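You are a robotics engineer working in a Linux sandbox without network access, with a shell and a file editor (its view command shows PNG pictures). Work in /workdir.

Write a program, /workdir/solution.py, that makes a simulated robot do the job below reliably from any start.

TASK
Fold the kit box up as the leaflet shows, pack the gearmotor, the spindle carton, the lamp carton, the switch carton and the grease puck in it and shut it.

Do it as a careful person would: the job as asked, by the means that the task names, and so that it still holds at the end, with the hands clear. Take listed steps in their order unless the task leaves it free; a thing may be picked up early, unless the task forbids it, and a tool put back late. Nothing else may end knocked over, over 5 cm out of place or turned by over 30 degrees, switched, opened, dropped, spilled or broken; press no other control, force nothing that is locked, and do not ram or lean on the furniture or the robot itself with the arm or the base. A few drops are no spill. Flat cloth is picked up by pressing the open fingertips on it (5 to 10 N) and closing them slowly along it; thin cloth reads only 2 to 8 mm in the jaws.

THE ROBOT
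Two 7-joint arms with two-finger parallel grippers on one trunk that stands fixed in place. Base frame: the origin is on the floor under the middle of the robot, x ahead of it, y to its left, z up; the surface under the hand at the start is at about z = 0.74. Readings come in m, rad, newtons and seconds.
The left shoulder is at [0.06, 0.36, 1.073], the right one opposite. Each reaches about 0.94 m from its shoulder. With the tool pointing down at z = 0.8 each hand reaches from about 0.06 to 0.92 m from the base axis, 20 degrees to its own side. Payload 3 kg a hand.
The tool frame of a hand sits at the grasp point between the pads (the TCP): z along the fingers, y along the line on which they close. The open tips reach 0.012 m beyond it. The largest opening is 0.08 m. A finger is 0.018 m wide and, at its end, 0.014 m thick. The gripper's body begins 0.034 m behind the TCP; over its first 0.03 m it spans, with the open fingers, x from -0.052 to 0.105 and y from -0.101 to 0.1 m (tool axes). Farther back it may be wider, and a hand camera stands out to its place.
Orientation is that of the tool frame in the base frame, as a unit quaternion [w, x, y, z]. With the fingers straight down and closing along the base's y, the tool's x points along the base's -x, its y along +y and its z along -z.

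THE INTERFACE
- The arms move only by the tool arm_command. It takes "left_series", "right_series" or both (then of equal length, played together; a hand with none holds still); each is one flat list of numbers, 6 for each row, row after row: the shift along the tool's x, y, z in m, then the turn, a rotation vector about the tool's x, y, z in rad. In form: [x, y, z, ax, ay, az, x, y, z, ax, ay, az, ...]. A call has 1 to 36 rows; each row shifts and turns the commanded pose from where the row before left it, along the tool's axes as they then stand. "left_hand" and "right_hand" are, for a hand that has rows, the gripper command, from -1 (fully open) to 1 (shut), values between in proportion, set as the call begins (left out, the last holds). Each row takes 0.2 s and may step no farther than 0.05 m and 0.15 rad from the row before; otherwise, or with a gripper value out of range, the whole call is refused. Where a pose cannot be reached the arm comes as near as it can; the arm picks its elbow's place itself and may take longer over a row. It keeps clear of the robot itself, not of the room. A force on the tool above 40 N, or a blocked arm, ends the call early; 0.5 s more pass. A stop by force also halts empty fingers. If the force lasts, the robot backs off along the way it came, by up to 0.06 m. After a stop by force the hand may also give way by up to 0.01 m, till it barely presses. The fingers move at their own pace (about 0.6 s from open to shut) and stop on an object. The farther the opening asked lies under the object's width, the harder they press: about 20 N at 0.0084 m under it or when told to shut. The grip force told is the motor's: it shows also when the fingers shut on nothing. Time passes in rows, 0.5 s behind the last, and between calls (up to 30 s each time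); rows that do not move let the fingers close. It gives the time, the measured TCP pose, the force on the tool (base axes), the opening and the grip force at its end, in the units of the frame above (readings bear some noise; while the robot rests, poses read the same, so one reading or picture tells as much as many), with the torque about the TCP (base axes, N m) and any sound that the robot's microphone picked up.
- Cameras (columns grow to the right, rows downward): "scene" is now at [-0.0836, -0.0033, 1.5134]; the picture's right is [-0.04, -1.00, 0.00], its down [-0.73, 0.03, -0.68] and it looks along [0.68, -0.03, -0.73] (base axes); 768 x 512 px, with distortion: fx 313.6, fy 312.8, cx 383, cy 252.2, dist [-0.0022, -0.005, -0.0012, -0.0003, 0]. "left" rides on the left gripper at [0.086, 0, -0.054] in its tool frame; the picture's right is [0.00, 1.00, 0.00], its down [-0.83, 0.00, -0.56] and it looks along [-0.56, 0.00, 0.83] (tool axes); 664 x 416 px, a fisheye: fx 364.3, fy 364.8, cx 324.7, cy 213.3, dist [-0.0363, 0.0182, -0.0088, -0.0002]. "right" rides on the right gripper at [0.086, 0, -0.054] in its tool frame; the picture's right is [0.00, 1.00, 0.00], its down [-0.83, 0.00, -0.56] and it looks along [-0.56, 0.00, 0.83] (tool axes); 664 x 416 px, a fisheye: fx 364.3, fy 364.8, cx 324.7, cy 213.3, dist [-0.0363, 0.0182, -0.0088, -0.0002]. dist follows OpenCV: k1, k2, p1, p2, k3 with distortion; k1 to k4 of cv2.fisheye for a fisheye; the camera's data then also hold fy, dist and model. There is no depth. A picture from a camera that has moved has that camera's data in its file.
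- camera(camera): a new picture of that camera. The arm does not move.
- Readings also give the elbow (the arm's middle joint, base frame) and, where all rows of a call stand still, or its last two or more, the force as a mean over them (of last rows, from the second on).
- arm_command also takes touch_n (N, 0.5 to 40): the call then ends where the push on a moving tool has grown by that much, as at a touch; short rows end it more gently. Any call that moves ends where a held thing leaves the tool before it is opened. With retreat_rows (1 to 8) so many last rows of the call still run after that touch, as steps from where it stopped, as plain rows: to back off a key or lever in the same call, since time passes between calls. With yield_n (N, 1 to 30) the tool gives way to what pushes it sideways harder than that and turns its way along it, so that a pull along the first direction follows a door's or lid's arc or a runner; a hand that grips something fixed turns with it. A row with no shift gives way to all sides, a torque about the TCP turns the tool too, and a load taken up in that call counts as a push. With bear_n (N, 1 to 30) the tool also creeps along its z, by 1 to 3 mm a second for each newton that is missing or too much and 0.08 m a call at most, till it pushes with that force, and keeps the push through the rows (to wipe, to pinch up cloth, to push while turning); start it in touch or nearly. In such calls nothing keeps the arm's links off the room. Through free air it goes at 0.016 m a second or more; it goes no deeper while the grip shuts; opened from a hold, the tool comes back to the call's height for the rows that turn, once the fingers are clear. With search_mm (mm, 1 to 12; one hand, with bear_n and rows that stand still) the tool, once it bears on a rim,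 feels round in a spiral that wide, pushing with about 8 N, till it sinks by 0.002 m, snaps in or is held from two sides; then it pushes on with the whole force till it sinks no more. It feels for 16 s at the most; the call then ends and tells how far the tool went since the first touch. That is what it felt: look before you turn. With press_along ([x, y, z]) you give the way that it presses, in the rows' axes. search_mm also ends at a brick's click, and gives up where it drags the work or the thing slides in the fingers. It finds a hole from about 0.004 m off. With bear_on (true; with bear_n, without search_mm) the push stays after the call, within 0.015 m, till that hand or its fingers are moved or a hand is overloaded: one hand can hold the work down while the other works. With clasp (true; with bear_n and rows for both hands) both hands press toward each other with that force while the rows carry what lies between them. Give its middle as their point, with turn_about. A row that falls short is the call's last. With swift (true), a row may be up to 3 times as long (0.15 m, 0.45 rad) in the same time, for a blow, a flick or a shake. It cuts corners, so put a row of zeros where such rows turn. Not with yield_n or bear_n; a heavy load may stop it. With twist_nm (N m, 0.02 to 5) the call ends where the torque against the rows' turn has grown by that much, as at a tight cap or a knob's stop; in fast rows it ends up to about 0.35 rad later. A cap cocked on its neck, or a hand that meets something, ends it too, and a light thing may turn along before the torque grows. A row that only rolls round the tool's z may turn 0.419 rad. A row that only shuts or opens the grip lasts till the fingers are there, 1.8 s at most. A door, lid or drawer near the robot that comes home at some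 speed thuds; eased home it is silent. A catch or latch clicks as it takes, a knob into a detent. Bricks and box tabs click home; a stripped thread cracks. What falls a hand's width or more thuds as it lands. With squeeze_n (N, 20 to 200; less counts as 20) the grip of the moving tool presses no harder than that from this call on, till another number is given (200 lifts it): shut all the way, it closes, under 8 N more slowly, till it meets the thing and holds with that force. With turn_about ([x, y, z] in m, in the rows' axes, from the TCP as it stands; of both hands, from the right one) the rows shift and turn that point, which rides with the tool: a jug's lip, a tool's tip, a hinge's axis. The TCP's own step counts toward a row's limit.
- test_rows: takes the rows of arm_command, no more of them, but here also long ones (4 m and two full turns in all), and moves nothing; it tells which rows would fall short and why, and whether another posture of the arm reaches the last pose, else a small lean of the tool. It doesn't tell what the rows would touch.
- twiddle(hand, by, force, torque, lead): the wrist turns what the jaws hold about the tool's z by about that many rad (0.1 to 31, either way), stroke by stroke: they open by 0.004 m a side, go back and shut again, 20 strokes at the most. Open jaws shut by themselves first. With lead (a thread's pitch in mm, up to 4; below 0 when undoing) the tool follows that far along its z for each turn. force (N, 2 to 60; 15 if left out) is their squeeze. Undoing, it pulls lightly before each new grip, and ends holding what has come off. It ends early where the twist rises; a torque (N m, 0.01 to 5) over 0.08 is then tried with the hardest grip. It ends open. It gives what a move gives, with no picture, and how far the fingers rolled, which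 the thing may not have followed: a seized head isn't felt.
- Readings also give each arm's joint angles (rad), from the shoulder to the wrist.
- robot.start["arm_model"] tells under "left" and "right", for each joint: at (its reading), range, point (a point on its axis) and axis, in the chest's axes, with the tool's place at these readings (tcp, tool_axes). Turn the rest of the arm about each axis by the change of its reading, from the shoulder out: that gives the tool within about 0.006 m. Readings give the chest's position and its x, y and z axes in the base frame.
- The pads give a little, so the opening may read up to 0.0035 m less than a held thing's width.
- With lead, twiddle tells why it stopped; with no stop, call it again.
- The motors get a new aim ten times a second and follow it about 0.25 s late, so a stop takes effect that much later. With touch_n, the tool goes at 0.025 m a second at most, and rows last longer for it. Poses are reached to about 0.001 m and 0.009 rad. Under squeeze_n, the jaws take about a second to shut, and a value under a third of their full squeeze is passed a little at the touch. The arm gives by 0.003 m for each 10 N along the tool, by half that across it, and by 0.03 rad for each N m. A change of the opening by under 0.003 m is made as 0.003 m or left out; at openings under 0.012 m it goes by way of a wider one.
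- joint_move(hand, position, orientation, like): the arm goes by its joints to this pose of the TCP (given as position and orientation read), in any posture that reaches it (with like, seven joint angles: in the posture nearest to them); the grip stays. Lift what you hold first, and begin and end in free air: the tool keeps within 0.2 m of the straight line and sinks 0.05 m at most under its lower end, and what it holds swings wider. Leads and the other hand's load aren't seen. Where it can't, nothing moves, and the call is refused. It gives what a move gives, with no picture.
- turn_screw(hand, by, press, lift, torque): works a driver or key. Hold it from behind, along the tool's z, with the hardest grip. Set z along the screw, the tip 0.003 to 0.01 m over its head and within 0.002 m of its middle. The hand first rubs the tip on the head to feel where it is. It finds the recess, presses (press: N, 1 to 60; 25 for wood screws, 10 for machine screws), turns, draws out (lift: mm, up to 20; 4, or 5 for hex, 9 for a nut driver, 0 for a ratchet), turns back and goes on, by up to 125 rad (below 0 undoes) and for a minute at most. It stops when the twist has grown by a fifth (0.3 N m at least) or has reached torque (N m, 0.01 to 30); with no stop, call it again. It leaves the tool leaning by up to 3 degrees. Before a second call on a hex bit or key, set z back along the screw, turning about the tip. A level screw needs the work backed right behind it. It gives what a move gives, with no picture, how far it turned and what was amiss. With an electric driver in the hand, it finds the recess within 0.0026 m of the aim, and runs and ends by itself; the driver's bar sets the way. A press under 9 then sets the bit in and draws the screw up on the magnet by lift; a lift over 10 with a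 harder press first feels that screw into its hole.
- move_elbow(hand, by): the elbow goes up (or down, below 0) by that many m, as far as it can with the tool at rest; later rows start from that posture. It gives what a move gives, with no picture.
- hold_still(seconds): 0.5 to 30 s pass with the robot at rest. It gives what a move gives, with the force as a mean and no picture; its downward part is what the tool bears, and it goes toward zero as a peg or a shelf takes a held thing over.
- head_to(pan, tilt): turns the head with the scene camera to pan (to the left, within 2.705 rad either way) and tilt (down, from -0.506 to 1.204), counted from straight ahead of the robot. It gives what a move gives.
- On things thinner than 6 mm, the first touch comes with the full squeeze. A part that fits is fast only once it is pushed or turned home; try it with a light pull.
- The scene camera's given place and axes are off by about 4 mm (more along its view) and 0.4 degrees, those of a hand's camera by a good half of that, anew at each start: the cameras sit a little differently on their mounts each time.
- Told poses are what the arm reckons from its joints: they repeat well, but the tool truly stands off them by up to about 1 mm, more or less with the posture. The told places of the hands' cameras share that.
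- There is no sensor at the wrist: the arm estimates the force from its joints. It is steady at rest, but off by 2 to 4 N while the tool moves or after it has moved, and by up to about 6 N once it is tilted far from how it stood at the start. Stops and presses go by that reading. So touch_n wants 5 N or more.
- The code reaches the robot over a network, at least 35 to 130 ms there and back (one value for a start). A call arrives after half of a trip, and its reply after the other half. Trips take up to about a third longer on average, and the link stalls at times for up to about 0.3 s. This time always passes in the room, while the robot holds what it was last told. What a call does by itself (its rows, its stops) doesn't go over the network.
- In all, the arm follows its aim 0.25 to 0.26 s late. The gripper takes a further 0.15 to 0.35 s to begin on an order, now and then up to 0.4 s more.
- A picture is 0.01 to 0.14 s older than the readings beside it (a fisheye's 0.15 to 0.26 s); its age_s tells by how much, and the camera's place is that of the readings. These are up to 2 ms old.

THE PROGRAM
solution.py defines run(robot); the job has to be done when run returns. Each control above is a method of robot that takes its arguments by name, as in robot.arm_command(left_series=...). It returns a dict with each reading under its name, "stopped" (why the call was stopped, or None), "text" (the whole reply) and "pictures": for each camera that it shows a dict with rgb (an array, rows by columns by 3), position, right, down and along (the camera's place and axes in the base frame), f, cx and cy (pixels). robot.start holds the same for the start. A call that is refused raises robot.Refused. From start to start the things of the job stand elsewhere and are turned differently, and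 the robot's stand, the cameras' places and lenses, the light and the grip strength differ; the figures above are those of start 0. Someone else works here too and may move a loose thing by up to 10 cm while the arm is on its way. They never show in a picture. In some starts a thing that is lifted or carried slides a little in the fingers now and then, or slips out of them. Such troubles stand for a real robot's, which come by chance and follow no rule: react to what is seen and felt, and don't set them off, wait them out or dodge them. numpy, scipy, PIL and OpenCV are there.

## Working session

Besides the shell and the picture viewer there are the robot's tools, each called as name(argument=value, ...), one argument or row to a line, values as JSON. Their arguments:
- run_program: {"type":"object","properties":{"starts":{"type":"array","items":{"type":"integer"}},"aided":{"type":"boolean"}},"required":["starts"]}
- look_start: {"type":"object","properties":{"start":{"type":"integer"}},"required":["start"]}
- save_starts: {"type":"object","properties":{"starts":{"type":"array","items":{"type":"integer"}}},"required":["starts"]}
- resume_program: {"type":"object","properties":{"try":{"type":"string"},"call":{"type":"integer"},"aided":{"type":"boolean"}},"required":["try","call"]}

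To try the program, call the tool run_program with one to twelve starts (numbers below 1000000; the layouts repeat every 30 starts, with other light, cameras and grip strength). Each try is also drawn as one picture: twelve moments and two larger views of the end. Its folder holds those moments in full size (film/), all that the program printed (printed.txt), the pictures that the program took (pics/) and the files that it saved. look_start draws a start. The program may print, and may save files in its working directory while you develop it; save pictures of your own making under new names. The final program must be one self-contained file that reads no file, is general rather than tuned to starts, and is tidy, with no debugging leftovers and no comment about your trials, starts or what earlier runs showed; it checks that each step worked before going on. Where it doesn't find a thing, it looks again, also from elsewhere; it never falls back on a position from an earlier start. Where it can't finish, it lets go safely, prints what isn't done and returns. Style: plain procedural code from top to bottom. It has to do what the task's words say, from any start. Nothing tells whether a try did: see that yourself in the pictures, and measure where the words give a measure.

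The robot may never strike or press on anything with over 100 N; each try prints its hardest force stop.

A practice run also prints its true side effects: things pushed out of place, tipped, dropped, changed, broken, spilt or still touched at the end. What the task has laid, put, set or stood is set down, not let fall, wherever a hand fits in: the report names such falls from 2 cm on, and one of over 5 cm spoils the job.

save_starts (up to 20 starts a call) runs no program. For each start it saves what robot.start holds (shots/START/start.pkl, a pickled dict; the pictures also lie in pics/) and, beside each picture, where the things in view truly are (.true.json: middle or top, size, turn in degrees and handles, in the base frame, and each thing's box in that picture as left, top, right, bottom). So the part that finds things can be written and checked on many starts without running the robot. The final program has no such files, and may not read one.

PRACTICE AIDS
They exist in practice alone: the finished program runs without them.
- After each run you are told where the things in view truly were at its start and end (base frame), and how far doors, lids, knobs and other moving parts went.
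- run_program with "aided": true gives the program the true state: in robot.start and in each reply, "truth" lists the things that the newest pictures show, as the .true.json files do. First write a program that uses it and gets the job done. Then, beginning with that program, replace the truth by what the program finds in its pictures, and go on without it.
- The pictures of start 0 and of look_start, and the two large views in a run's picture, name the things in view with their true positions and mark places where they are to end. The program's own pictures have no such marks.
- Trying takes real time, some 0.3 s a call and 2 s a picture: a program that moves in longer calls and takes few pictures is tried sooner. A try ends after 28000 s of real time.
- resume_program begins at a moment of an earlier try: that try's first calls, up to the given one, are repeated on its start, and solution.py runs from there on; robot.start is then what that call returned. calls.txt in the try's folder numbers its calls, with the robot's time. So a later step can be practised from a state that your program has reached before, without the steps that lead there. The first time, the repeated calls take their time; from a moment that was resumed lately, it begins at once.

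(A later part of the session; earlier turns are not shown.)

```bash
cd /workdir && cat src/1_head.py src/2_see.py
```

```text
"""Fold the kit box as the leaflet shows, pack the five parts in it and shut it.

Lengths are in mm and angles in degrees. A pose is a pair (position, rotation matrix).

The table frame is the robot's base frame with z counted from the table top. Where the box
lies with its lid toward the robot's right, that frame is mirrored and the hands swap names,
so that the steps always have the lid under the LEFT hand and the front wall under the RIGHT.

The box frame has its origin under the middle of the box's base, y toward the lid and, once
the box is squared up, x away from the robot.
"""
import re
from itertools import product

import cv2
import numpy as np
from scipy.optimize import least_squares
from scipy.spatial.transform import Rotation

LEFT, RIGHT = HANDS = ("left", "right")
OUTWARD = {LEFT: 1, RIGHT: -1}
TABLE_TOP = 740.0
SHOULDER = np.array([60.0, 360.0, 333.0])
UP = np.array([0.0, 0.0, 1.0])
DOWN = np.diag([-1.0, 1.0, -1.0])

OPEN = 80.0
FINGER = 13.5
TIP = np.array([0.0, 0.0, 12.0])
BOARD = 3.0

state = {}


class Unfinished(Exception):
    """A step that could not be brought about."""


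# ---------------------------------------------------------------- geometry

def sin(angle):
    return np.sin(np.radians(angle))


def cos(angle):
    return np.cos(np.radians(angle))


def wrap(angle, period=360.0):
    return (angle + period / 2) % period - period / 2


def heading(angle):
    return np.array([cos(angle), sin(angle), 0.0])


def turn(axis, angle):
    return Rotation.from_rotvec(np.radians(angle) * np.asarray(axis, float)).as_matrix()


def tool(yaw, lean_x=0.0, lean_y=0.0):
    """Fingers down, turned by yaw (0: camera toward the robot), the wrist leaning to +x, +y."""
    return turn([0, 1, 0], lean_x) @ turn([1, 0, 0], -lean_y) @ turn(UP, yaw) @ DOWN


def tip_corner(rotation, direction, opening=0.0):
    """The part of the fingertips, in tool axes, that lies farthest along a direction."""
    corners = np.array([[x, y * (opening / 2 + FINGER), TIP[2]] for x in (-9, 9) for y in (-1, 1)])
    reach = corners @ (rotation.T @ direction)
    return corners[reach > reach.max() - 0.3].mean(0)


def frame_of(place):
    """The frame of something that lies on the table at (x, y, yaw)."""
    return np.array([place[0], place[1], 0.0]), turn(UP, place[2])


def at(point, rotation, part=(0.0, 0.0, 0.0), place=None):
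    """The tool pose that brings a part of the tool to a point given in the box frame."""
    origin, axes = frame_of(state["box"] if place is None else place)
    return origin + axes @ (np.asarray(point, float) - rotation @ np.asarray(part)), axes @ rotation


def where(hand, part=(0.0, 0.0, 0.0)):
    """Where a part of the tool is now, in the box frame."""
    origin, axes = frame_of(state["box"])
    position, rotation = measured(hand)
    return axes.T @ (position + rotation @ np.asarray(part) - origin)


def shifted(pose, shift):
    return pose[0] + np.asarray(shift, float), pose[1]


def between(a, b, share):
    spin = Rotation.from_matrix(a[1].T @ b[1]).as_rotvec()
    return a[0] + (b[0] - a[0]) * share, a[1] @ Rotation.from_rotvec(spin * share).as_matrix()


# ---------------------------------------------------------------- moving the arms

def arm(hand):
    """The robot's own name for a hand."""
    return hand if state["mirror"][1] > 0 else HANDS[1 - HANDS.index(hand)]


def reading(hand, what):
    return state["reply"][f"{arm(hand)}_{what}"]


def measured(hand):
    mirror = state["mirror"]
    w, x, y, z = reading(hand, "orientation")
    position = np.asarray(reading(hand, "position")) * 1000 * mirror - TABLE_TOP * UP
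    return position, Rotation.from_quat([x, y, z, w]).as_matrix() * np.outer(mirror, mirror)


def rows_along(start, path):
    rows = []
    for pose in path:
        rows += list(start[1].T @ (pose[0] - start[0]) / 1000 * state["mirror"])
        spin = Rotation.from_matrix(start[1].T @ pose[1]).as_rotvec()
        rows += list(spin * state["mirror"] * state["mirror"][1])
        start = pose
    return [float(value) for value in rows]


def subdivide(ways, step, spin):
    """Paths of equal length for the hands, through their waypoints, in small enough steps."""
    paths = {hand: [] for hand in ways}
    last = state["aim"]
    for i in range(max(len(way) for way in ways.values())):
        goal = {hand: way[min(i, len(way) - 1)] for hand, way in ways.items()}
        need = [max(np.linalg.norm(goal[hand][0] - last[hand][0]) / step,
                    np.degrees(Rotation.from_matrix(last[hand][1].T @ goal[hand][1]).magnitude()) / spin)
                for hand in ways]
        count = max(1, int(np.ceil(max(need) - 1e-6)))
        for hand in ways:
            paths[hand] += [between(last[hand], goal[hand], (k + 1) / count) for k in range(count)]
        last = goal
    return paths


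def move(goals, openings=None, step=40.0, spin=7.5, retries=3, **options):
    """Take the hands through poses, going on after a brief force peak. True if they got there."""
    ways = {hand: way if isinstance(way, list) else [way] for hand, way in goals.items()}
    options.update({f"{arm(hand)}_hand": float(1 - 2 * opening / OPEN)
                    for hand, opening in (openings or {}).items()})
    paths = subdivide(ways, step, spin)
    while any(paths.values()):
        before = dict(state["aim"])
        series = {f"{arm(hand)}_series": rows_along(before[hand], path[:36]) for hand, path in paths.items()}
        reply = state["reply"] = state["robot"].arm_command(**series, **options)
        state["heard"] += reply["text"]
        if reply["stopped"]:
            state["aim"] = {hand: measured(hand) for hand in HANDS}
            if not retries or "touch_n" in options or "left the tool" in reply["stopped"]:
                return False
            retries -= 1
            row = re.search(r"row (\d+)", reply["stopped"])
            again = max(0, int(row.group(1)) - 3) if row else 0
            ways = {hand: paths[hand][again:] if hand in paths else [before[hand]] for hand in HANDS}
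            paths = subdivide(ways, min(step, 10.0), spin)
        elif "out of reach" in reply["text"]:
            state["aim"].update({hand: measured(hand) for hand in paths})
            return False
        else:
            state["aim"].update({hand: path[:36][-1] for hand, path in paths.items()})
            paths = {hand: path[36:] for hand, path in paths.items()}
    return True


def yaw_of(hand, rotation):
    """The tool's yaw, counted within the range that this hand's wrist covers."""
    middle = -60 * OUTWARD[hand]
    return middle + wrap(np.degrees(np.arctan2(-rotation[0, 1], rotation[1, 1])) - middle)


def travel(goals, height, openings=None, **options):
    """Go up to a height, across and straight down to each hand's pose."""
    ways = {}
    for hand, goal in goals.items():
        start, end = [shifted(pose, max(0.0, height - pose[0][2]) * UP) for pose in (state["aim"][hand], goal)]
        position, rotation = between(start, end, 0.5)
        yaws = yaw_of(hand, start[1]), yaw_of(hand, end[1])
        if abs(yaws[0] - yaws[1]) > 100:
            rotation = tool(np.mean(yaws))
        apart = [0, 60 * OUTWARD[hand] * (len(goals) - 1), 0]
        ways[hand] = [start, (position + apart, rotation), end, goal]
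    return move(ways, openings, **options)


def wait(seconds):
    state["reply"] = state["robot"].hold_still(seconds=seconds)


def straighten_arm(hand):
    """Bring an arm whose elbow has wandered back into an upright plane, the tool staying put."""
    position, rotation = state["aim"][hand]
    mirror = state["mirror"]
    x, y, z, w = Rotation.from_matrix(rotation * np.outer(mirror, mirror)).as_quat().tolist()
    for _ in range(4):
        joints = [float(angle) for angle in reading(hand, "joint angles")]
        if abs(joints[2]) < 0.25:
            return
        try:
            state["reply"] = state["robot"].joint_move(
                hand=arm(hand), position=((position + TABLE_TOP * UP) * mirror / 1000).tolist(), orientation=[w, x, y, z],
                like=[joints[0] + joints[2], joints[1], 0.0, joints[3], 0.0, joints[5], joints[6]])
        except state["robot"].Refused:
            return
        if state["reply"]["stopped"]:
            state["aim"] = {name: measured(name) for name in HANDS}
            return


def rest_at(poses, height):
    travel(poses, height)
    move(poses, {hand: OPEN for hand in poses})
    for hand in poses:
        straighten_arm(hand)


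def parked(hand):
    """High and wide, where the arm hides nothing on the table from the head."""
    return np.array([450.0, 420.0 * OUTWARD[hand], 350.0]), tool(-90 * OUTWARD[hand])


def watching(hand, yaw=None):
    """Over its end of the box, with the camera looking along the box."""
    yaw = -90 * OUTWARD[hand] if yaw is None else yaw
    return at([0, 85 + 255 * OUTWARD[hand], 235], tool(yaw), place=state["station"])


def begin(robot):
    state.clear()
    state.update(robot=robot, reply=robot.start, mirror=np.ones(3), heard="", angles={}, items={},
                 mounts={name: np.zeros(6) for name in HANDS + ("scene",)})
    state["aim"] = {hand: measured(hand) for hand in HANDS}


def take_picture(camera):
    """A picture with its camera's place in the table frame and its axes as columns."""
    name = arm(camera) if camera in HANDS else camera
    picture = dict(state["robot"].camera(camera=name)["pictures"][name], camera=camera)
    picture["origin"] = np.asarray(picture["position"]) * 1000 * state["mirror"] - TABLE_TOP * UP
    picture["axes"] = (np.array([picture["right"], picture["down"], picture["along"]]) * state["mirror"]).T
    picture["hands"] = {hand: (*measured(hand), reading(hand, "width") * 1000) for hand in HANDS}
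    return picture


# ---------------------------------------------------------------- cameras and the plan of the table

CELL = 3.0
PLAN_X, PLAN_Y = np.arange(180, 1260, CELL), np.arange(-930, 930, CELL)
PLAN = np.stack(np.meshgrid(PLAN_X, PLAN_Y, [0.0], indexing="ij"), -1)[:, :, 0]


def project(picture, points, mount=None):
    """Pixels of points in the table frame. The mount is the camera's error of place and axes."""
    mount = state["mounts"][picture["camera"]] if mount is None else mount
    local = ((points - picture["origin"]) @ picture["axes"] + mount[:3]) @ turn(mount[3:], 1.0)
    x, y, z = np.moveaxis(local, -1, 0)
    k = picture["dist"]
    if picture["model"] == "fisheye":
        radius = np.hypot(x, y) + 1e-9
        angle = np.arctan2(radius, z)
        a2 = np.minimum(angle, 1.2) ** 2
        gain = angle * (1 + a2 * (k[0] + a2 * (k[1] + a2 * (k[2] + a2 * k[3])))) / radius
        u, v = x * gain, y * gain
    else:
        x, y = x / np.maximum(z, 1.0), y / np.maximum(z, 1.0)
        r2 = np.minimum(x * x + y * y, 4.0)
        gain = 1 + r2 * (k[0] + r2 * (k[1] + r2 * k[4]))
        u = x * gain + 2 * k[2] * x * y + k[3] * (r2 + 2 * x * x)
        v = y * gain + 2 * k[3] * x * y + k[2] * (r2 + 2 * y * y)
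    return np.stack([u * picture["f"] + picture["cx"], v * picture["fy"] + picture["cy"]], -1)


def sample(image, pixels):
    pixels = pixels.astype(np.float32)
    return cv2.remap(image.astype(np.float32), pixels[..., 0], pixels[..., 1], cv2.INTER_LINEAR)


def in_picture(picture, pixels, margin=4):
    rows, columns = picture["rgb"].shape[:2]
    return ((pixels > margin) & (pixels < np.array([columns, rows]) - 1 - margin)).all(-1)


def cast(picture, points):
    """The spots of the table top that these points hide from a camera."""
    origin = picture["origin"]
    return origin + (points - origin) * origin[2] / np.maximum(origin[2] - points[..., 2:], 5.0)


def cells(points):
    """Column and row in the plan."""
    return (points[..., 1::-1] - [PLAN_Y[0], PLAN_X[0]]) / CELL


def drawn(polygons):
    """The cells of the plan that lie in any of the polygons."""
    mask = np.zeros(PLAN.shape[:2], np.uint8)
    for polygon in polygons:
        cv2.fillPoly(mask, [np.round(np.clip(cells(polygon), -3000, 3000) * 8).astype(np.int32)], 1, shift=3)
    return mask > 0


def value_at(plan, points):
    column, row = np.moveaxis(np.round(cells(points)).astype(int), -1, 0)
    return plan[np.clip(row, 0, plan.shape[0] - 1), np.clip(column, 0, plan.shape[1] - 1)]


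def distance_to(mask):
    return cv2.distanceTransform((~mask).astype(np.uint8), cv2.DIST_L2, 5) * CELL


def block(xs, ys, zs):
    return np.array([[x, y, z] for x in xs for y in ys for z in zs], float)


def hull(points):
    return cv2.convexHull(points[:, :2].astype(np.float32))[:, 0].astype(float)


def lay_out(picture):
    """Add to a picture its view of the plan and the cells that it sees past the hands."""
    pixels = project(picture, PLAN)
    picture["plan"] = sample(picture["rgb"], pixels)
    picture["grey"] = cv2.GaussianBlur(picture["rgb"].astype(np.float32).mean(2), (0, 0), 0.6)
    blue = np.log(cv2.GaussianBlur(picture["rgb"][..., 2].astype(np.float32), (0, 0), 0.6) + 10)
    picture["edges"] = cv2.GaussianBlur(cv2.morphologyEx(blue, cv2.MORPH_GRADIENT, np.ones((3, 3))).clip(0, 0.5), (0, 0), 1.2)
    hidden = []
    for hand, (position, rotation, opening) in picture["hands"].items():
        parts = [block((-14, 14), (side * (opening / 2 - 3), side * (opening / 2 + 30)), (-36, 15)) for side in (-1, 1)]
        if picture["camera"] == "scene":
            parts += [block((-55, 55), (-105, 105), (-210, -30)), block((0, 115), (-25, 25), (-100, -40))]
        hidden += [hull(cast(picture, part @ rotation.T + position)) for part in parts]
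    picture["seen"] = in_picture(picture, pixels) & ~drawn(hidden)
    return picture


def find_table(picture):
    """The table's near edge and its two ends, as the first steps in shade from its middle."""
    shade = np.log(picture["plan"] + 8)
    rise = np.median((shade[4:] - shade[:-4]).mean(2)[:, abs(PLAN_Y) < 550], axis=1)
    near = PLAN_X[2:-2][np.argmax(rise * (PLAN_X[2:-2] < 600))]
    rows = (PLAN_X > near + 40) & (PLAN_X < near + 450)
    change = abs(np.median((shade[:, 6:] - shade[:, :-6])[rows], axis=0)).max(1)
    ends = []
    for side in (-1, 1):
        outward = [i for i in np.argsort(side * PLAN_Y[3:-3]) if side * PLAN_Y[3 + i] > 500]
        ends.append(PLAN_Y[3 + outward[np.argmax(change[outward] > 0.09)]])
    state["edge"] = near
    state["table"] = (PLAN[..., 0] > near) & (PLAN[..., 0] < near + 600) & (PLAN[..., 1] > ends[0]) & (PLAN[..., 1] < ends[1])


def table_colour(picture):
    colours = picture["plan"][picture["seen"] & state["table"]]
    level = colours.mean(1)
    return np.median(colours[level <= 1.3 * np.percentile(level, 25)], axis=0)


def card_evidence(picture):
    """For each cell from -1 (bare table) to 1 (as light as card); 0 where nothing can be told."""
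    lighter = np.log((picture["plan"].mean(2) + 1) / table_colour(picture).mean())
    return np.clip((lighter - 0.4) / 0.25, -1, 1) * picture["seen"]


# ---------------------------------------------------------------- the card: its model and where it is

def across(outline):
    return [(-x, y) for x, y in outline][::-1]


def both_halves(outline):
    return outline + across(outline)


SIDE = [(96.5, -98), (144.5, -98), (144.5, 98), (96.5, 98)]
FRONT_EAR = [(98, -158.5), (132, -158.5), (142.5, -139), (142.5, -98), (98, -98)]
BACK_EAR = [(98, 98), (143, 98), (143, 134), (132, 152.5), (98, 152.5)]
WING = [(92, 154), (105, 161), (116, 171.5), (124, 184), (132, 201), (132, 321), (92, 336)]
INNER_WALL = [(38, -202.5), (39, -205), (69, -205), (70, -202.5), (91, -202.5), (93.3, -156.5)]

# name: the panel it hangs on, a point of that hinge, the heading away from the hinge, flat outline
PANELS = {
    "base": (None, (0, 0), 0, both_halves([(96.5, -101.5), (96.5, 101.5)])),
    "far side": ("base", (96.5, 0), 0, SIDE),
    "near side": ("base", (-96.5, 0), 180, across(SIDE)),
    "far front ear": ("far side", (0, -98.2), -90, FRONT_EAR),
    "near front ear": ("near side", (0, -98.2), -90, across(FRONT_EAR)),
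    "far back ear": ("far side", (0, 98.2), 90, BACK_EAR),
    "near back ear": ("near side", (0, 98.2), 90, across(BACK_EAR)),
    "front wall": ("base", (0, -101.5), -90, both_halves([(96.5, -149.6), (96.5, -101.5)])),
    "wall top": ("front wall", (0, -149.6), -90, both_halves([(93, -156.5), (93, -149.6)])),
    "inner wall": ("wall top", (0, -156.5), -90, both_halves(INNER_WALL)),
    "back wall": ("base", (0, 101.5), 90, both_halves([(96.5, 101.5), (96.5, 149.5)])),
    "lid": ("back wall", (0, 149.5), 90, both_halves([(92, 149.5), (92, 342.5)])),
    "far wing": ("lid", (92, 0), 0, WING),
    "near wing": ("lid", (-92, 0), 180, across(WING)),
    "flap": ("lid", (0, 342.5), 90, both_halves([(88, 342.5), (76, 382.5)])),
}
HINGES = list(PANELS)[1:]


def rim_of(outline):
    """Points round a panel, each with a step along the rim, one outward and one to its face."""
    corners = np.c_[outline, np.full(len(outline), BOARD / 2)]
    rim = []
    for a, b in zip(corners, np.roll(corners, -1, 0)):
        length = np.linalg.norm(b - a)
        along = (b - a) / length
        for share in np.linspace(0, 1, int(length / 7) + 2)[1:-1]:
            rim.append(a + (b - a) * share + np.array([0 * UP, along, np.cross(along, UP), BOARD / 2 * UP]))
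    return np.reshape(rim, (-1, 4, 3))


RIMS = {name: rim_of(panel[3]) for name, panel in PANELS.items()}


def panel_frames(place, angles):
    frames = {"base": frame_of(place)}
    for name in HINGES:
        parent, point, direction, _ = PANELS[name]
        origin, axes = frames[parent]
        pivot = np.array([*point, BOARD / 2])
        bend = turn(heading(direction - 90), angles.get(name, 0.0))
        frames[name] = origin + axes @ (pivot - bend @ pivot), axes @ bend
    return frames


def outlines(place, angles):
    return [np.c_[PANELS[name][3], np.full(len(PANELS[name][3]), BOARD / 2)] @ axes.T + origin
            for name, (origin, axes) in panel_frames(place, angles).items()]


def rims(place, angles):
    return np.concatenate([RIMS[name] @ axes.T + origin for name, (origin, axes) in panel_frames(place, angles).items()])


def search_box(picture, yaws):
    """The place of the card, in its present shape, from anywhere on the table."""
    evidence = card_evidence(picture)[::2, ::2].astype(np.float32)
    middle = PLAN[PLAN.shape[0] // 4 * 2, PLAN.shape[1] // 4 * 2]
    best = (-np.inf, None)
    for yaw in yaws:
        shape = drawn([cast(picture, outline) for outline in outlines((*middle[:2], yaw), state["angles"])])
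        pattern = (shape * 2.0 - (distance_to(shape) < 20))[::2, ::2].astype(np.float32)
        score = cv2.filter2D(evidence, -1, pattern, anchor=(PLAN.shape[1] // 4, PLAN.shape[0] // 4),
                             borderType=cv2.BORDER_CONSTANT) * state["table"][::2, ::2]
        if score.max() > best[0]:
            row, column = np.unravel_index(score.argmax(), score.shape)
            best = score.max(), np.array([PLAN_X[2 * row], PLAN_Y[2 * column], yaw], float)
    return best[1]


def find_edges(picture, place, angles, reach):
    """Match the card's outline with steps from light to dark, up to reach mm from it.

    Gives the numbers of the rim points that should show, which of them did, the picture's
    direction out of the card at each, and where along that direction its middle plane was seen.
    """
    rim = rims(place, angles)
    spots = cast(picture, rim[:, :2])
    sideways = np.cross(spots[:, 1] - spots[:, 0], UP)
    sideways /= np.linalg.norm(sideways, axis=1, keepdims=True) + 1e-9
    covered = drawn([cast(picture, outline) for outline in outlines(place, angles)]).astype(int)
    side = value_at(covered, spots[:, 0] - 5 * sideways) - value_at(covered, spots[:, 0] + 5 * sideways)
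    sideways *= side[:, None]
    free = np.all([value_at(picture["seen"] & ~covered.astype(bool), spots[:, 0] + d * sideways) for d in (5, 10)], axis=0)
    numbers = np.flatnonzero((side != 0) & free & value_at(state["bare"], spots[:, 0]))
    if len(numbers) < 5:
        return numbers, np.zeros(len(numbers), bool), np.zeros((len(numbers), 2)), np.zeros(len(numbers))
    rim, pixels = rim[numbers], project(picture, rim[numbers])
    normal = (pixels[:, 1] - pixels[:, 0]) @ [[0, 1], [-1, 0]]
    normal /= np.linalg.norm(normal, axis=1, keepdims=True) + 1e-9
    scale = ((project(picture, (spots[:, 0] + sideways)[numbers]) - pixels[:, 0]) * normal).sum(1)
    normal *= np.sign(scale)[:, None]
    cut_hidden = ((rim[:, 2] - rim[:, 0]) * (picture["origin"] - rim[:, 0])).sum(1) < 0
    bulge = abs(((pixels[:, 3] - pixels[:, 0]) * normal).sum(1)) * cut_hidden
    steps = np.arange(-30, 30.1, 0.5)
    profile = sample(picture["grey"], pixels[:, :1] + (steps + bulge[:, None])[..., None] * normal[:, None])
    contrast = np.log((np.roll(profile, 3, 1) + 10) / (np.roll(profile, -3, 1) + 10))
    contrast[abs(steps) > np.clip(reach * abs(scale), 1.5, 24)[:, None]] = 0
    peak = contrast.argmax(1)
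    fall = np.maximum(np.roll(profile, 1, 1) - np.roll(profile, -1, 1), 0) ** 2
    fall *= abs(np.arange(len(steps)) - peak[:, None]) <= 5
    offset = (fall * steps).sum(1) / (fall.sum(1) + 1e-6)
    return numbers, contrast.max(1) > 0.2, normal, (pixels[:, 0] * normal).sum(1) + offset


def fit_box(pictures, reaches=(12, 6, 3), calibrate=False):
    """Fit the box's place, and perhaps the cameras' mounts, to the outline in the pictures.

    Gives the share of the expected outline that was found where the fit puts it.
    """
    cameras = sorted({picture["camera"] for picture in pictures}) if calibrate else []
    values = np.r_[state["box"], np.zeros(len(pictures)), np.ravel([state["mounts"][camera] for camera in cameras])]
    spread = np.r_[30, 30, 10, np.full(len(pictures), 0.5),
                   np.ravel([np.array([2.2, 2.2, 2.2, 0.22, 0.22, 0.22]) * (2 if c == "scene" else 1) for c in cameras])]
    expected = values.copy()

    def unpack(values):
        place, glare, mounts = np.split(values, [3, 3 + len(pictures)])
        return place, glare, {**state["mounts"], **dict(zip(cameras, mounts.reshape(-1, 6)))}

    def misses(values, edges):
        place, glare, mounts = unpack(values)
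        points = rims(place, state["angles"])[:, 0]
        return np.concatenate([
            (project(picture, points[numbers], mounts[picture["camera"]]) * normal).sum(1) + wider - seen
            for picture, wider, (numbers, _, normal, seen) in zip(pictures, glare, edges)])

    for reach in reaches:
        edges = [find_edges(picture, state["box"], state["angles"], reach) for picture in pictures]
        found = np.concatenate([edge[1] for edge in edges])
        for _ in range(3):
            miss = misses(values, edges)
            slopes = np.array([(misses(values + 0.01 * unit, edges) - miss) / 0.01 for unit in np.eye(len(values))])
            weight = 0.5 * found / (1 + (miss / (reach / 4)) ** 2) ** 2
            values = values - np.linalg.solve((slopes * weight) @ slopes.T + np.diag(spread ** -2.0),
                                              (slopes * weight) @ miss + (values - expected) / spread ** 2)
        state["box"], _, state["mounts"] = unpack(values)
    return (found & (abs(misses(values, edges)) < 1.5)).sum() / max(len(found), 40)


# The creases of the front panels bend together: in one way when lifted, in another when rolled over.
TOGETHER = {"front wall": {"front wall": 1.0, "wall top": 0.62, "inner wall": 0.15},
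            "inner wall": {"front wall": 1.0, "wall top": 1.0, "inner wall": 1.0}}


def bent(name, angle):
    return {**state["angles"], **{hinge: share * angle for hinge, share in TOGETHER.get(name, {name: 1.0}).items()}}


def hangs_on(name, hinges):
    return name in hinges or name is not None and hangs_on(PANELS[name][0], hinges)


def fit_hinge(pictures, name, angles, others=({},)):
    """Of these angles, take the one that lays the rims of the panels that it moves on edges in the pictures."""
    moving = [panel for panel in HINGES if hangs_on(panel, TOGETHER.get(name, [name, *others[0]]))]
    shapes = [{**bent(name, angle), **other} for angle in angles for other in others]
    points = np.array([np.concatenate([RIMS[panel][:, 0] @ axes.T + origin for panel, (origin, axes)
                                       in panel_frames(state["box"], shape).items() if panel in moving])
                       for shape in shapes])
    score = sum(((sample(picture["edges"], project(picture, points)) - 0.15)
                 * value_at(picture["seen"], cast(picture, points))).sum(1) for picture in pictures)
    state["angles"] = shapes[np.argmax(score)]


def measure_box(pictures, expected):
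    """Find the box's place and the angles of some hinges, given what these should be.

    Where the outline fits badly, it starts again from the shape before, then from anywhere on
    the table. Gives the share of the outline that fits.
    """
    place, before, results = state["box"], state["angles"], []
    for name, angle in expected.items():
        state["angles"] = bent(name, angle)
    after = state["angles"]
    for shape, anywhere in ((after, False), (before, False), (after, True), (before, True)):
        state["box"], state["angles"] = place, shape
        if anywhere:
            state["box"] = search_box(pictures[0], place[2] + np.arange(-75, 76, 3))
        fit_box(pictures, (20, 10, 5))
        for name, angle in expected.items():
            if name == "lid":
                lids, walls = np.arange(-9, 100, 3), np.arange(0, 91, 3)
                fit_hinge(pictures, name, lids[abs(lids - angle) < (60 if anywhere else 15)],
                          [{"back wall": wall} for wall in walls[abs(walls - expected["back wall"]) < (90 if anywhere else 25)]])
            elif name != "back wall":
                fit_hinge(pictures, name, np.arange(-30, angle + 35, 1.5))
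        fit_box(pictures, (6, 3))
        for name in expected:
            fit_hinge(pictures, name, state["angles"][name] + np.arange(-6, 6.1, 0.5))
        results.append((fit_box(pictures, [3]), state["box"], state["angles"]))
        if results[-1][0] > 0.62:
            break
    quality, state["box"], state["angles"] = max(results, key=lambda result: result[0])
    return quality


def box_cover(picture):
    """The cells that the card hides from a camera."""
    return drawn([cast(picture, outline) for outline in outlines(state["box"], state["angles"])])


def find_fixtures(picture):
    """The cells under big light things other than the card, such as the leaflet, back from their foot."""
    light = (card_evidence(picture) > 0) & state["table"] & (distance_to(box_cover(picture)) > 8)
    light = cv2.morphologyEx(light.astype(np.uint8), cv2.MORPH_OPEN, np.ones((5, 5)))
    count, labels, stats, _ = cv2.connectedComponentsWithStats(light)
    shapes = []
    for label in 1 + np.flatnonzero(stats[1:, cv2.CC_STAT_AREA] * CELL ** 2 > 15000):
        corners = cv2.approxPolyDP(hull(PLAN[labels == label]).astype(np.float32), 6, True)[:, 0]
        sides = np.roll(corners, -1, 0) - corners
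        foot = np.argmin(sides[:, 1] + abs(sides[:, 0]))
        back = 400 * np.array([-sides[foot, 1], sides[foot, 0]]) / np.linalg.norm(sides[foot])
        shapes.append(corners[foot] + np.array([0 * back, sides[foot], sides[foot] + back, back]))
    state["fixtures"] = drawn(shapes)
    state["bare"] = state["table"] & (PLAN[..., 0] < PLAN[state["fixtures"]][:, 0].min(initial=np.inf) - 5)
```

```bash
cd /workdir && cat src/3_parts.py src/4_carry.py
```

```text
# ---------------------------------------------------------------- the parts: where they are

# name: length, width and height; hue; height of the grip; place in the box (x, y, yaw)
PARTS = {
    "gearmotor": ((66, 50, 33), 73, 17, (-37, 46, 90)),
    "spindle carton": ((54, 54, 34), -120, 24, (39, 53, 90)),
    "lamp carton": ((68, 32, 32), 79, 22, (49, -42, 90)),
    "switch carton": ((54, 34, 22), 32, 19, (-51, -40, 0)),
    "grease puck": ((42, 42, 30), 172, 20, (4, -36, 0)),
}
COMPASS = np.array([heading(angle) for angle in range(0, 360, 12)])


def solid(name, place, size, bottom=0.0):
    """Points whose hull is the part, from some height up."""
    length, width, height = size
    ring = COMPASS * width / 2
    if name == "gearmotor":
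        points = np.r_[ring + bottom * UP, ring + 20 * UP, block((-32, 32), (-4, 4), [21]), [height * UP]]
    elif name == "grease puck":
        points = np.r_[ring + bottom * UP, ring + height * UP]
    else:
        points = block((-length / 2, length / 2), (-width / 2, width / 2), (0, height))
    origin, axes = frame_of(place)
    return points @ axes.T + origin


def patches(name, picture):
    """The patches of the part's colour, with the table as the measure of grey and the labels filled in.

    Gives, for each, how far it reaches round the compass on the table top and whether it ends
    there by itself. The brass of the gearmotor has the hue of the lamp carton, but is duller.
    """
    shade = np.log((cv2.GaussianBlur(picture["rgb"].astype(np.float32), (0, 0), 0.7) + 6) / (table_colour(picture) + 6))
    red, green, blue = np.moveaxis(shade, -1, 0)
    tint, hue = (red - green) + 1j * ((red + green) / 2 - blue), PARTS[name][1]
    mask = (abs(wrap(np.degrees(np.angle(tint)) - hue)) < (24 if 0 < hue < 90 else 40)) \
        & (abs(tint) > (0.13 if name == "gearmotor" else 0.28))
    mask = mask.astype(np.uint8)
    scale = picture["f"] / picture["origin"][2]
    for contour in cv2.findContours(mask, cv2.RETR_LIST, cv2.CHAIN_APPROX_SIMPLE)[0]:
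        if cv2.contourArea(contour) < (110 * scale) ** 2:
            cv2.fillPoly(mask, [contour], 1)
    mask = cv2.morphologyEx(mask, cv2.MORPH_OPEN, cv2.getStructuringElement(cv2.MORPH_ELLIPSE, (int(3 * scale - 0.5) * 2 + 1,) * 2))
    pixels = project(picture, PLAN)
    plan = (sample(mask, pixels) > 0.5) & picture["seen"] & (distance_to(state["table"]) < 50)
    vivid, hidden = sample(abs(tint), pixels) > 0.48, distance_to(~picture["seen"])
    _, labels = cv2.connectedComponents(cv2.dilate(plan.astype(np.uint8), np.ones((3, 3))))
    counts = np.bincount(labels[plan], minlength=1)
    for label in np.argsort(-counts)[:8]:
        patch = plan & (labels == label)
        if counts[label] < 60 or 60 < hue < 90 and (vivid[patch].mean() > 0.12) == (name == "gearmotor"):
            continue
        low, high = PLAN[patch].min(0) - 4, PLAN[patch].max(0) + 4
        spots = np.stack(np.meshgrid(np.arange(low[0], high[0]), np.arange(low[1], high[1]), [0.0]), -1)[:, :, 0]
        spots = spots[(sample(mask, project(picture, spots)) > 0.5) & value_at(distance_to(patch) < 5, spots)]
        extremes = spots[(spots @ COMPASS.T).argmax(0)]
        yield (extremes * COMPASS).sum(1), value_at(hidden, extremes) > 2 * CELL


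def outline_misses(place, size, name, picture, reach, whole):
    """How far a patch reaches past the part or falls short of it, in mm at the part.

    Only the puck's lid is coloured, and the gearmotor's side may be too dark to show.
    """
    least, most = [(cast(picture, solid(name, place, size, bottom)) @ COMPASS.T).max(0)
                   for bottom in (20, 20 if name == "grease puck" else 0)]
    blur = np.clip((reach - most).mean(), 0, 1.5 * picture["origin"][2] / picture["f"])
    misses = np.maximum(reach - blur - most, 0) + np.minimum(reach - blur - least, 0) * np.where(whole, 1, 0.02)
    return misses * (1 - 0.6 * size[2] / picture["origin"][2])


def find_part(name, picture):
    """Fit the part, a carton also on its side or end, to a patch. False if nothing in the picture fits."""
    usual, origin = PARTS[name][0], picture["origin"]
    sizes = {usual, (usual[0], usual[2], usual[1]), (usual[1], usual[2], usual[0])} if "carton" in name else {usual}
    best = (3.8 if "carton" in name else 2.8, None)
    for reach, whole in patches(name, picture):
        middle = origin + (2 * reach @ COMPASS / len(COMPASS) - origin) * (1 - 0.6 * usual[2] / origin[2])
        for size in sizes if whole.sum() > 12 else []:
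            for yaw in [0] if name == "grease puck" else (0, 45, 90, 135):
                fit = least_squares(outline_misses, [*middle[:2], yaw], args=(size, name, picture, reach, whole),
                                    loss="soft_l1", f_scale=2.0, max_nfev=15)
                miss = np.sqrt(2 * fit.cost / whole.sum()) + 1.0 * (size != usual)
                if miss < best[0] and value_at(state["table"], fit.x):
                    best = miss, (fit.x, size)
    state["miss"] = best[0]
    if best[1]:
        state["items"][name] = best[1]
    return bool(best[1])


def is_in_place(name, picture):
    """Seen from close by, only the near end of a part shows well: is that where it was found?"""
    place, size = state["items"][name]
    near = COMPASS[:, :2] @ (picture["origin"][:2] - place[:2]) > 0
    return any(abs(outline_misses(place, size, name, picture, *patch))[near].mean() < 4.5 for patch in patches(name, picture))
# ---------------------------------------------------------------- picking up and setting down

# Where the hands work low down round the box: ranges of x and y in the box frame.
WORK_ROOM = [((-270, 215), (-230, 390)), ((-125, 125), (-250, 505)), ((-35, 35), (-350, 0))]


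def fixture_heights():
    """The leaflet leans back from its foot."""
    return np.cumsum(state["fixtures"], axis=0).clip(0, 45) * 2.0 * CELL + 25 * state["fixtures"]


def height_map(without=None):
    """How high things stand on each cell of the plan, widened by a margin."""
    level = fixture_heights()
    for name, (place, size) in state["items"].items():
        if name != without:
            level[drawn([hull(solid(name, place, size))])] = size[2] + BOARD
    for name, (origin, axes) in panel_frames(state["box"], state["angles"]).items():
        rim = RIMS[name][:, 0]
        points = np.concatenate([rim + (rim.mean(0) - rim) * share for share in np.arange(0, 1, 0.07)]) @ axes.T + origin
        column, row = np.round(cells(points)).astype(int).T
        np.maximum.at(level, (row.clip(0, len(PLAN_X) - 1), column.clip(0, len(PLAN_Y) - 1)), points[:, 2])
    return cv2.dilate(level.astype(np.float32), cv2.getStructuringElement(cv2.MORPH_ELLIPSE, (5, 5)))


def hand_points(opening):
    """Points of the hand in tool axes; those behind the fingertips stand out by a margin."""
    fingers = [block((-9, 0, 9), [side * (opening / 2 + y) for side in (-1, 1) for y in ys], [z])
               for ys, z in (((2, 8, FINGER), 12), ([18], -10), ([26], -22))]
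    return np.concatenate(fingers + [
        block((-30, -15, 0, 15, 30), range(-105, 106, 15), [-30]), block((-55, -42), (-16, 0, 16), [-34]),
        block((75, 95, 115), (-24, -8, 8, 24), (-36, -85)), block((-55, 55), range(-100, 101, 25), [-110])])


def headroom(pose, points, level):
    spots = points @ pose[1].T + pose[0]
    return (spots[:, 2] - value_at(level, spots)).min()


def reachable(hand, pose):
    wrist = pose[0] - 207 * pose[1][:, 2] - SHOULDER * [1, OUTWARD[hand], 1]
    roll = (yaw_of(hand, pose[1]) - np.degrees(np.arctan2(wrist[1], wrist[0]))) * OUTWARD[hand]
    return np.hypot(*wrist[:2]) > 320 and np.linalg.norm(wrist) < 790 and -195 < roll < 105


def flight(hand, stops, goal, points, level, margin):
    """Poses by way of some spots to a goal, each high enough for these points of the tool."""
    start = state["aim"][hand]
    corners = np.array([start[0], *stops, goal[0]])
    run = np.r_[0, np.cumsum(np.linalg.norm(np.diff(corners, axis=0), axis=1) + 1e-3)]
    yaws = yaw_of(hand, start[1]), yaw_of(hand, goal[1])
    leans = [(pose[0], turn(UP, -yaw) @ pose[1]) for pose, yaw in zip((start, goal), yaws)]
    steps = np.arange(2 + int(max(run[-1] / 22, abs(yaws[1] - yaws[0]) / 6)))
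    path = [(np.array([np.interp(share * run[-1], run, axis) for axis in corners.T]),
             turn(UP, np.interp(share, [0, 1], yaws)) @ between(*leans, share)[1]) for share in steps / steps[-1]]
    needed = np.array([pose[0][2] + max(0, margin - headroom(pose, points, level)) for pose in path])
    return [shifted(pose, ((needed - 16 * np.maximum(abs(steps - i) - 1, 0)).max() - pose[0][2]) * UP)
            for i, pose in enumerate(path)]


def fly(hand, goal, opening):
    """Take an empty hand to a pose, well over all that stands in the way."""
    return move({hand: flight(hand, [], goal, hand_points(OPEN), height_map(), 60) + [goal]}, {hand: opening}, step=30)


def carry(name, goal):
    """Take the held part to over a tool pose, low over the table and round the lid if there is a way."""
    grip = state["grip"]
    hand, points = grip["hand"], np.r_[hand_points(grip["width"]), grip["points"], grip["points"] * [1.4, 1.4, 1]]
    level = height_map(name)
    level += 10 * (level > 10)
    detours = [[at([side * x, y, goal[0][2]], DOWN)[0] for y in ys]
               for side in (-1, 1) for x in (150, 185, 220) for ys in ([60], [370, 60])]
    detours += [[state["aim"][hand][0] - [back, 0, 0]] for back in (60, 120)]
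    paths = [flight(hand, stops, goal, points, level, 16) for stops in [[]] + detours]
    paths = paths[:1] + [path for path in paths[1:] if all(reachable(hand, pose) for pose in path)]
    brink = distance_to(~state["table"]) < 15

    def risk(path):
        spots = np.array([position for position, _ in path])
        return (spots[:, 2] + 4 * value_at(level, spots) + 1000 * value_at(brink, spots)).sum()

    return move({hand: min(paths, key=risk)}, step=30) and reading(hand, "gripper_force") > 3


def grasps(name, level):
    """The ways to take a part as (cost, hand, pose, width, opening), the best first.

    A cost under 100 means an upright grip across its width, fit for packing it.
    """
    (x, y, yaw), size = state["items"][name]
    found = []
    turns = range(0, 360, 15) if name == "grease puck" else (0, 180) if name == "gearmotor" else range(0, 360, 90)
    for hand in HANDS:
        for angle in turns if y * OUTWARD[hand] > -150 else []:
            width = size[1] if angle % 180 == 0 else size[0]
            for lean in (0, -12, 12, -22, 22, -32, 32, -40, 40):
                pose = np.array([x, y, PARTS[name][2]]), tool(yaw + angle) @ turn([0, 1, 0], lean)
                for room in (24, 12):
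                    opening = min(OPEN, width + room)
                    if reachable(hand, pose) and reachable(hand, shifted(pose, 75 * UP)) and \
                            headroom(pose, hand_points(opening), level) > 1:
                        cost = 100 * (lean != 0 or width > size[1]) + abs(lean) + 30 * (opening - width < 20) \
                            + abs(yaw_of(hand, pose[1]) + 45 * OUTWARD[hand]) / 10 + 20 * (y * OUTWARD[hand] < 0)
                        found.append((cost, hand, pose, width, opening))
    return sorted(found, key=lambda grasp: grasp[0])


def park(hands=HANDS):
    for hand in hands:
        if np.linalg.norm(state["aim"][hand][0] - parked(hand)[0]) > 1:
            fly(hand, parked(hand), OPEN)
            straighten_arm(hand)


def survey_parts(names):
    """Find parts from the head; those that it misses, with the hands' cameras."""
    park()
    missing = list(names)
    for camera in ("scene",) + HANDS:
        if missing:
            picture = lay_out(take_picture(camera))
            missing = [name for name in missing if not find_part(name, picture)]
    if missing:
        raise Unfinished(f"the {missing[0]} is not to be seen")


def pull_nearer(name):
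    """Slide a part that no grip reaches toward the robot, with a fingertip on its top."""
    (x, y, _), size = state["items"][name]
    hand = LEFT if y > 0 else RIGHT
    bearing = np.degrees(np.arctan2(SHOULDER[1] * OUTWARD[hand] - y, SHOULDER[0] - x))
    level, without, body = height_map(), height_map(name), solid(name, *state["items"][name])
    for lean, swerve, yaw in product((10, 18, 26, 34, 42), (0, 30, -30, 60, -60, 90, -90), range(0, 360, 15)):
        rotation, way = tool(yaw, lean * cos(bearing), lean * sin(bearing)), heading(bearing + swerve)
        start = [x, y, size[2]] - 5 * way - rotation @ tip_corner(rotation, -UP), rotation
        if reachable(hand, shifted(start, 30 * UP)) and all(
                reachable(hand, shifted(start, far * way)) and value_at(without, body + far * way).max() < 1
                and headroom(shifted(start, far * way), hand_points(0)[18:], level) > 0 for far in (0, 25, 50, 75, 100)):
            break
    else:
        raise Unfinished(f"the {name} is out of reach")
    park([other for other in HANDS if other != hand])
    fly(hand, shifted(start, 20 * UP), 0)
    if not move({hand: shifted(start, -5 * UP)}, step=3, touch_n=6):
        pressed = shifted(state["aim"][hand], -3 * UP)
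        move({hand: [pressed, shifted(pressed, 100 * way)]}, step=8)
    move({hand: shifted(state["aim"][hand], 30 * UP)}, step=15)
    survey_parts([name])


def is_near(pose, other):
    return np.linalg.norm(pose[0] - other[0]) < 20 and np.trace(pose[1].T @ other[1]) > 2.85


def pick_up(name):
    """Take a part, looking at it on the way down. Gives the grip, with the part's points in tool axes.

    Where a view fails, as glare can make it, the next try comes from another side.
    """
    failed = []
    for attempt in range(9):
        level = height_map(name)
        options = grasps(name, level)
        if not options:
            pull_nearer(name)
            continue
        _, hand, pose, _, opening = min(options, key=lambda grasp: grasp[0] + 60 * sum(is_near(grasp[2], f) for f in failed))
        park([other for other in HANDS if other != hand])
        fly(hand, shifted(pose, 75 * UP), opening)
        if not find_part(name, lay_out(take_picture(hand))):
            failed.append(pose)
            survey_parts([name])
            continue
        options = [grasp for grasp in grasps(name, level) if grasp[1] == hand and grasp[4] <= opening + 1 and is_near(grasp[2], pose)]
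        if not options:
            continue
        cost, _, pose, width, _ = options[0]
        move({hand: shifted(pose, 45 * UP)})
        if move({hand: pose}, step=5, touch_n=8) and (attempt > 4 or is_in_place(name, lay_out(take_picture(hand)))):
            move({hand: pose}, {hand: width - 3 if "carton" in name else width - 6})
            if abs(reading(hand, "width") * 1000 - width + 1.5) < 4 and reading(hand, "gripper_force") > 3:
                points = (solid(name, *state["items"][name]) - pose[0]) @ pose[1]
                state["grip"] = dict(name=name, hand=hand, pose=pose, width=width, upright=cost < 100, points=points)
                return state["grip"]
        failed.append(pose)
        move({hand: state["aim"][hand]}, {hand: opening})
        move({hand: shifted(pose, 75 * UP)}, step=20)
    raise Unfinished(f"the {name} could not be gripped")


def set_down(name, goal):
    """Set the held part down at a tool pose and see where it lies. False if it did not get there.

    If it meets something too high up, it goes back to where it was taken from.
    """
    grip = state["grip"]
    hand, (x, y, yaw), size = grip["hand"], *state["items"][name]
    held = carry(name, goal)
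    if held:
        move({hand: shifted(goal, min(40, state["aim"][hand][0][2] - goal[0][2]) * UP)}, step=15, touch_n=12)
        move({hand: shifted(goal, -0.5 * UP)}, step=5, touch_n=8)
        held = reading(hand, "gripper_force") > 3
    if held and measured(hand)[0][2] > goal[0][2] + 18 and goal is not grip["pose"]:
        set_down(name, grip["pose"])
        return False
    move({hand: state["aim"][hand]}, {hand: grip["width"] + 8})
    del state["grip"]
    state["items"][name] = np.r_[goal[0][:2], yaw + yaw_of(hand, goal[1]) - yaw_of(hand, grip["pose"][1])], size
    move({hand: shifted(state["aim"][hand], 75 * UP)}, step=20)
    if held:
        find_part(name, lay_out(take_picture(hand)))
    else:
        find_lost(name, hand)
    return held


def find_lost(name, hand):
    """Look for a part that slipped out: under the hand, back along its way, then from high up."""
    if not find_part(name, lay_out(take_picture(hand))):
        survey_parts([name])


def move_aside(name, busy):
    """Set the held part down on the nearest free spot outside the busy cells."""
    grip = state["grip"]
    hand, (position, rotation) = grip["hand"], grip["pose"]
    others = drawn([hull(solid(other, *state["items"][other])) for other in state["items"] if other != name])
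    level, points = height_map(name), hand_points(grip["width"] + 8)
    reach = np.linalg.norm(PLAN - SHOULDER * [1, OUTWARD[hand], 0], axis=-1)
    free = (distance_to(busy) > 48) & (distance_to(~state["table"]) > 55) & (distance_to(state["fixtures"]) > 110) \
        & (reach > 345) & (reach < 750)
    cost = np.linalg.norm(PLAN - position * [1, 1, 0], axis=-1) + 8 * np.maximum(85 - distance_to(others), 0)
    for spot in PLAN[free][np.argsort(cost[free])][::7]:
        goal = spot + position[2] * UP, rotation
        if reachable(hand, goal) and headroom(goal, points, level) > 1:
            return set_down(name, goal)
    set_down(name, grip["pose"])
    raise Unfinished(f"there is no free spot for the {name}")


def work_room(places, stations):
    """The cells that the card sweeps through these places and the hands need at these stations."""
    shapes = [outline for place in places for outline in outlines(place, state["angles"])]
    for origin, axes in map(frame_of, places):
        shapes.append(hull(np.r_[block((-160, 160), (150, 200), [0]), block((-125, 125), [-205], [0])] @ axes.T + origin))
    for origin, axes in map(frame_of, stations):
        shapes += [hull(block(xs, ys, [0]) @ axes.T + origin) for xs, ys in WORK_ROOM]
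    return drawn(shapes)


def clear(busy):
    """Move every part out of the busy cells."""
    for _ in range(12):
        gaps = distance_to(busy)
        inside = [name for name, item in state["items"].items() if value_at(gaps, solid(name, *item)).min() < 10]
        if not inside:
            return
        name = min(inside, key=lambda name: min([grasp[0] for grasp in grasps(name, height_map(name))], default=np.inf))
        pick_up(name)
        move_aside(name, busy)
    raise Unfinished("the parts could not be cleared from round the box")


def in_box(points, limit):
    origin, axes = frame_of(state["box"])
    return np.abs((points - origin) @ axes)[:, :2].max() < limit


def is_packed(name):
    return in_box(solid(name, *state["items"][name]), 97)


def spot_in_box(name):
    """The tool pose for the held part: on its place in the box, or as near to it as there is room."""
    grip = state["grip"]
    gaps = distance_to(drawn([hull(solid(other, *item)) for other, item in state["items"].items() if other != name]))
    rim = rim_of(hull(np.r_[hand_points(grip["width"] + 8)[:18], grip["points"]]))[:, 0]
    spots = block(range(-120, 121, 3), range(-120, 121, 3), (0, 90))
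    for shift in spots[np.argsort(np.linalg.norm(spots * [1, 1, 0.2], axis=1))]:
        x, y, yaw = PARTS[name][3] + shift
        pose = at([x, y, grip["pose"][0][2] + BOARD], tool(-(yaw % 180) * OUTWARD[grip["hand"]]))
        points = np.r_[rim, rim / 2] @ pose[1].T + pose[0]
        if in_box(points, 86) and value_at(gaps, points).min() > 2:
            return pose
    raise Unfinished(f"there is no room for the {name} in the box")
```

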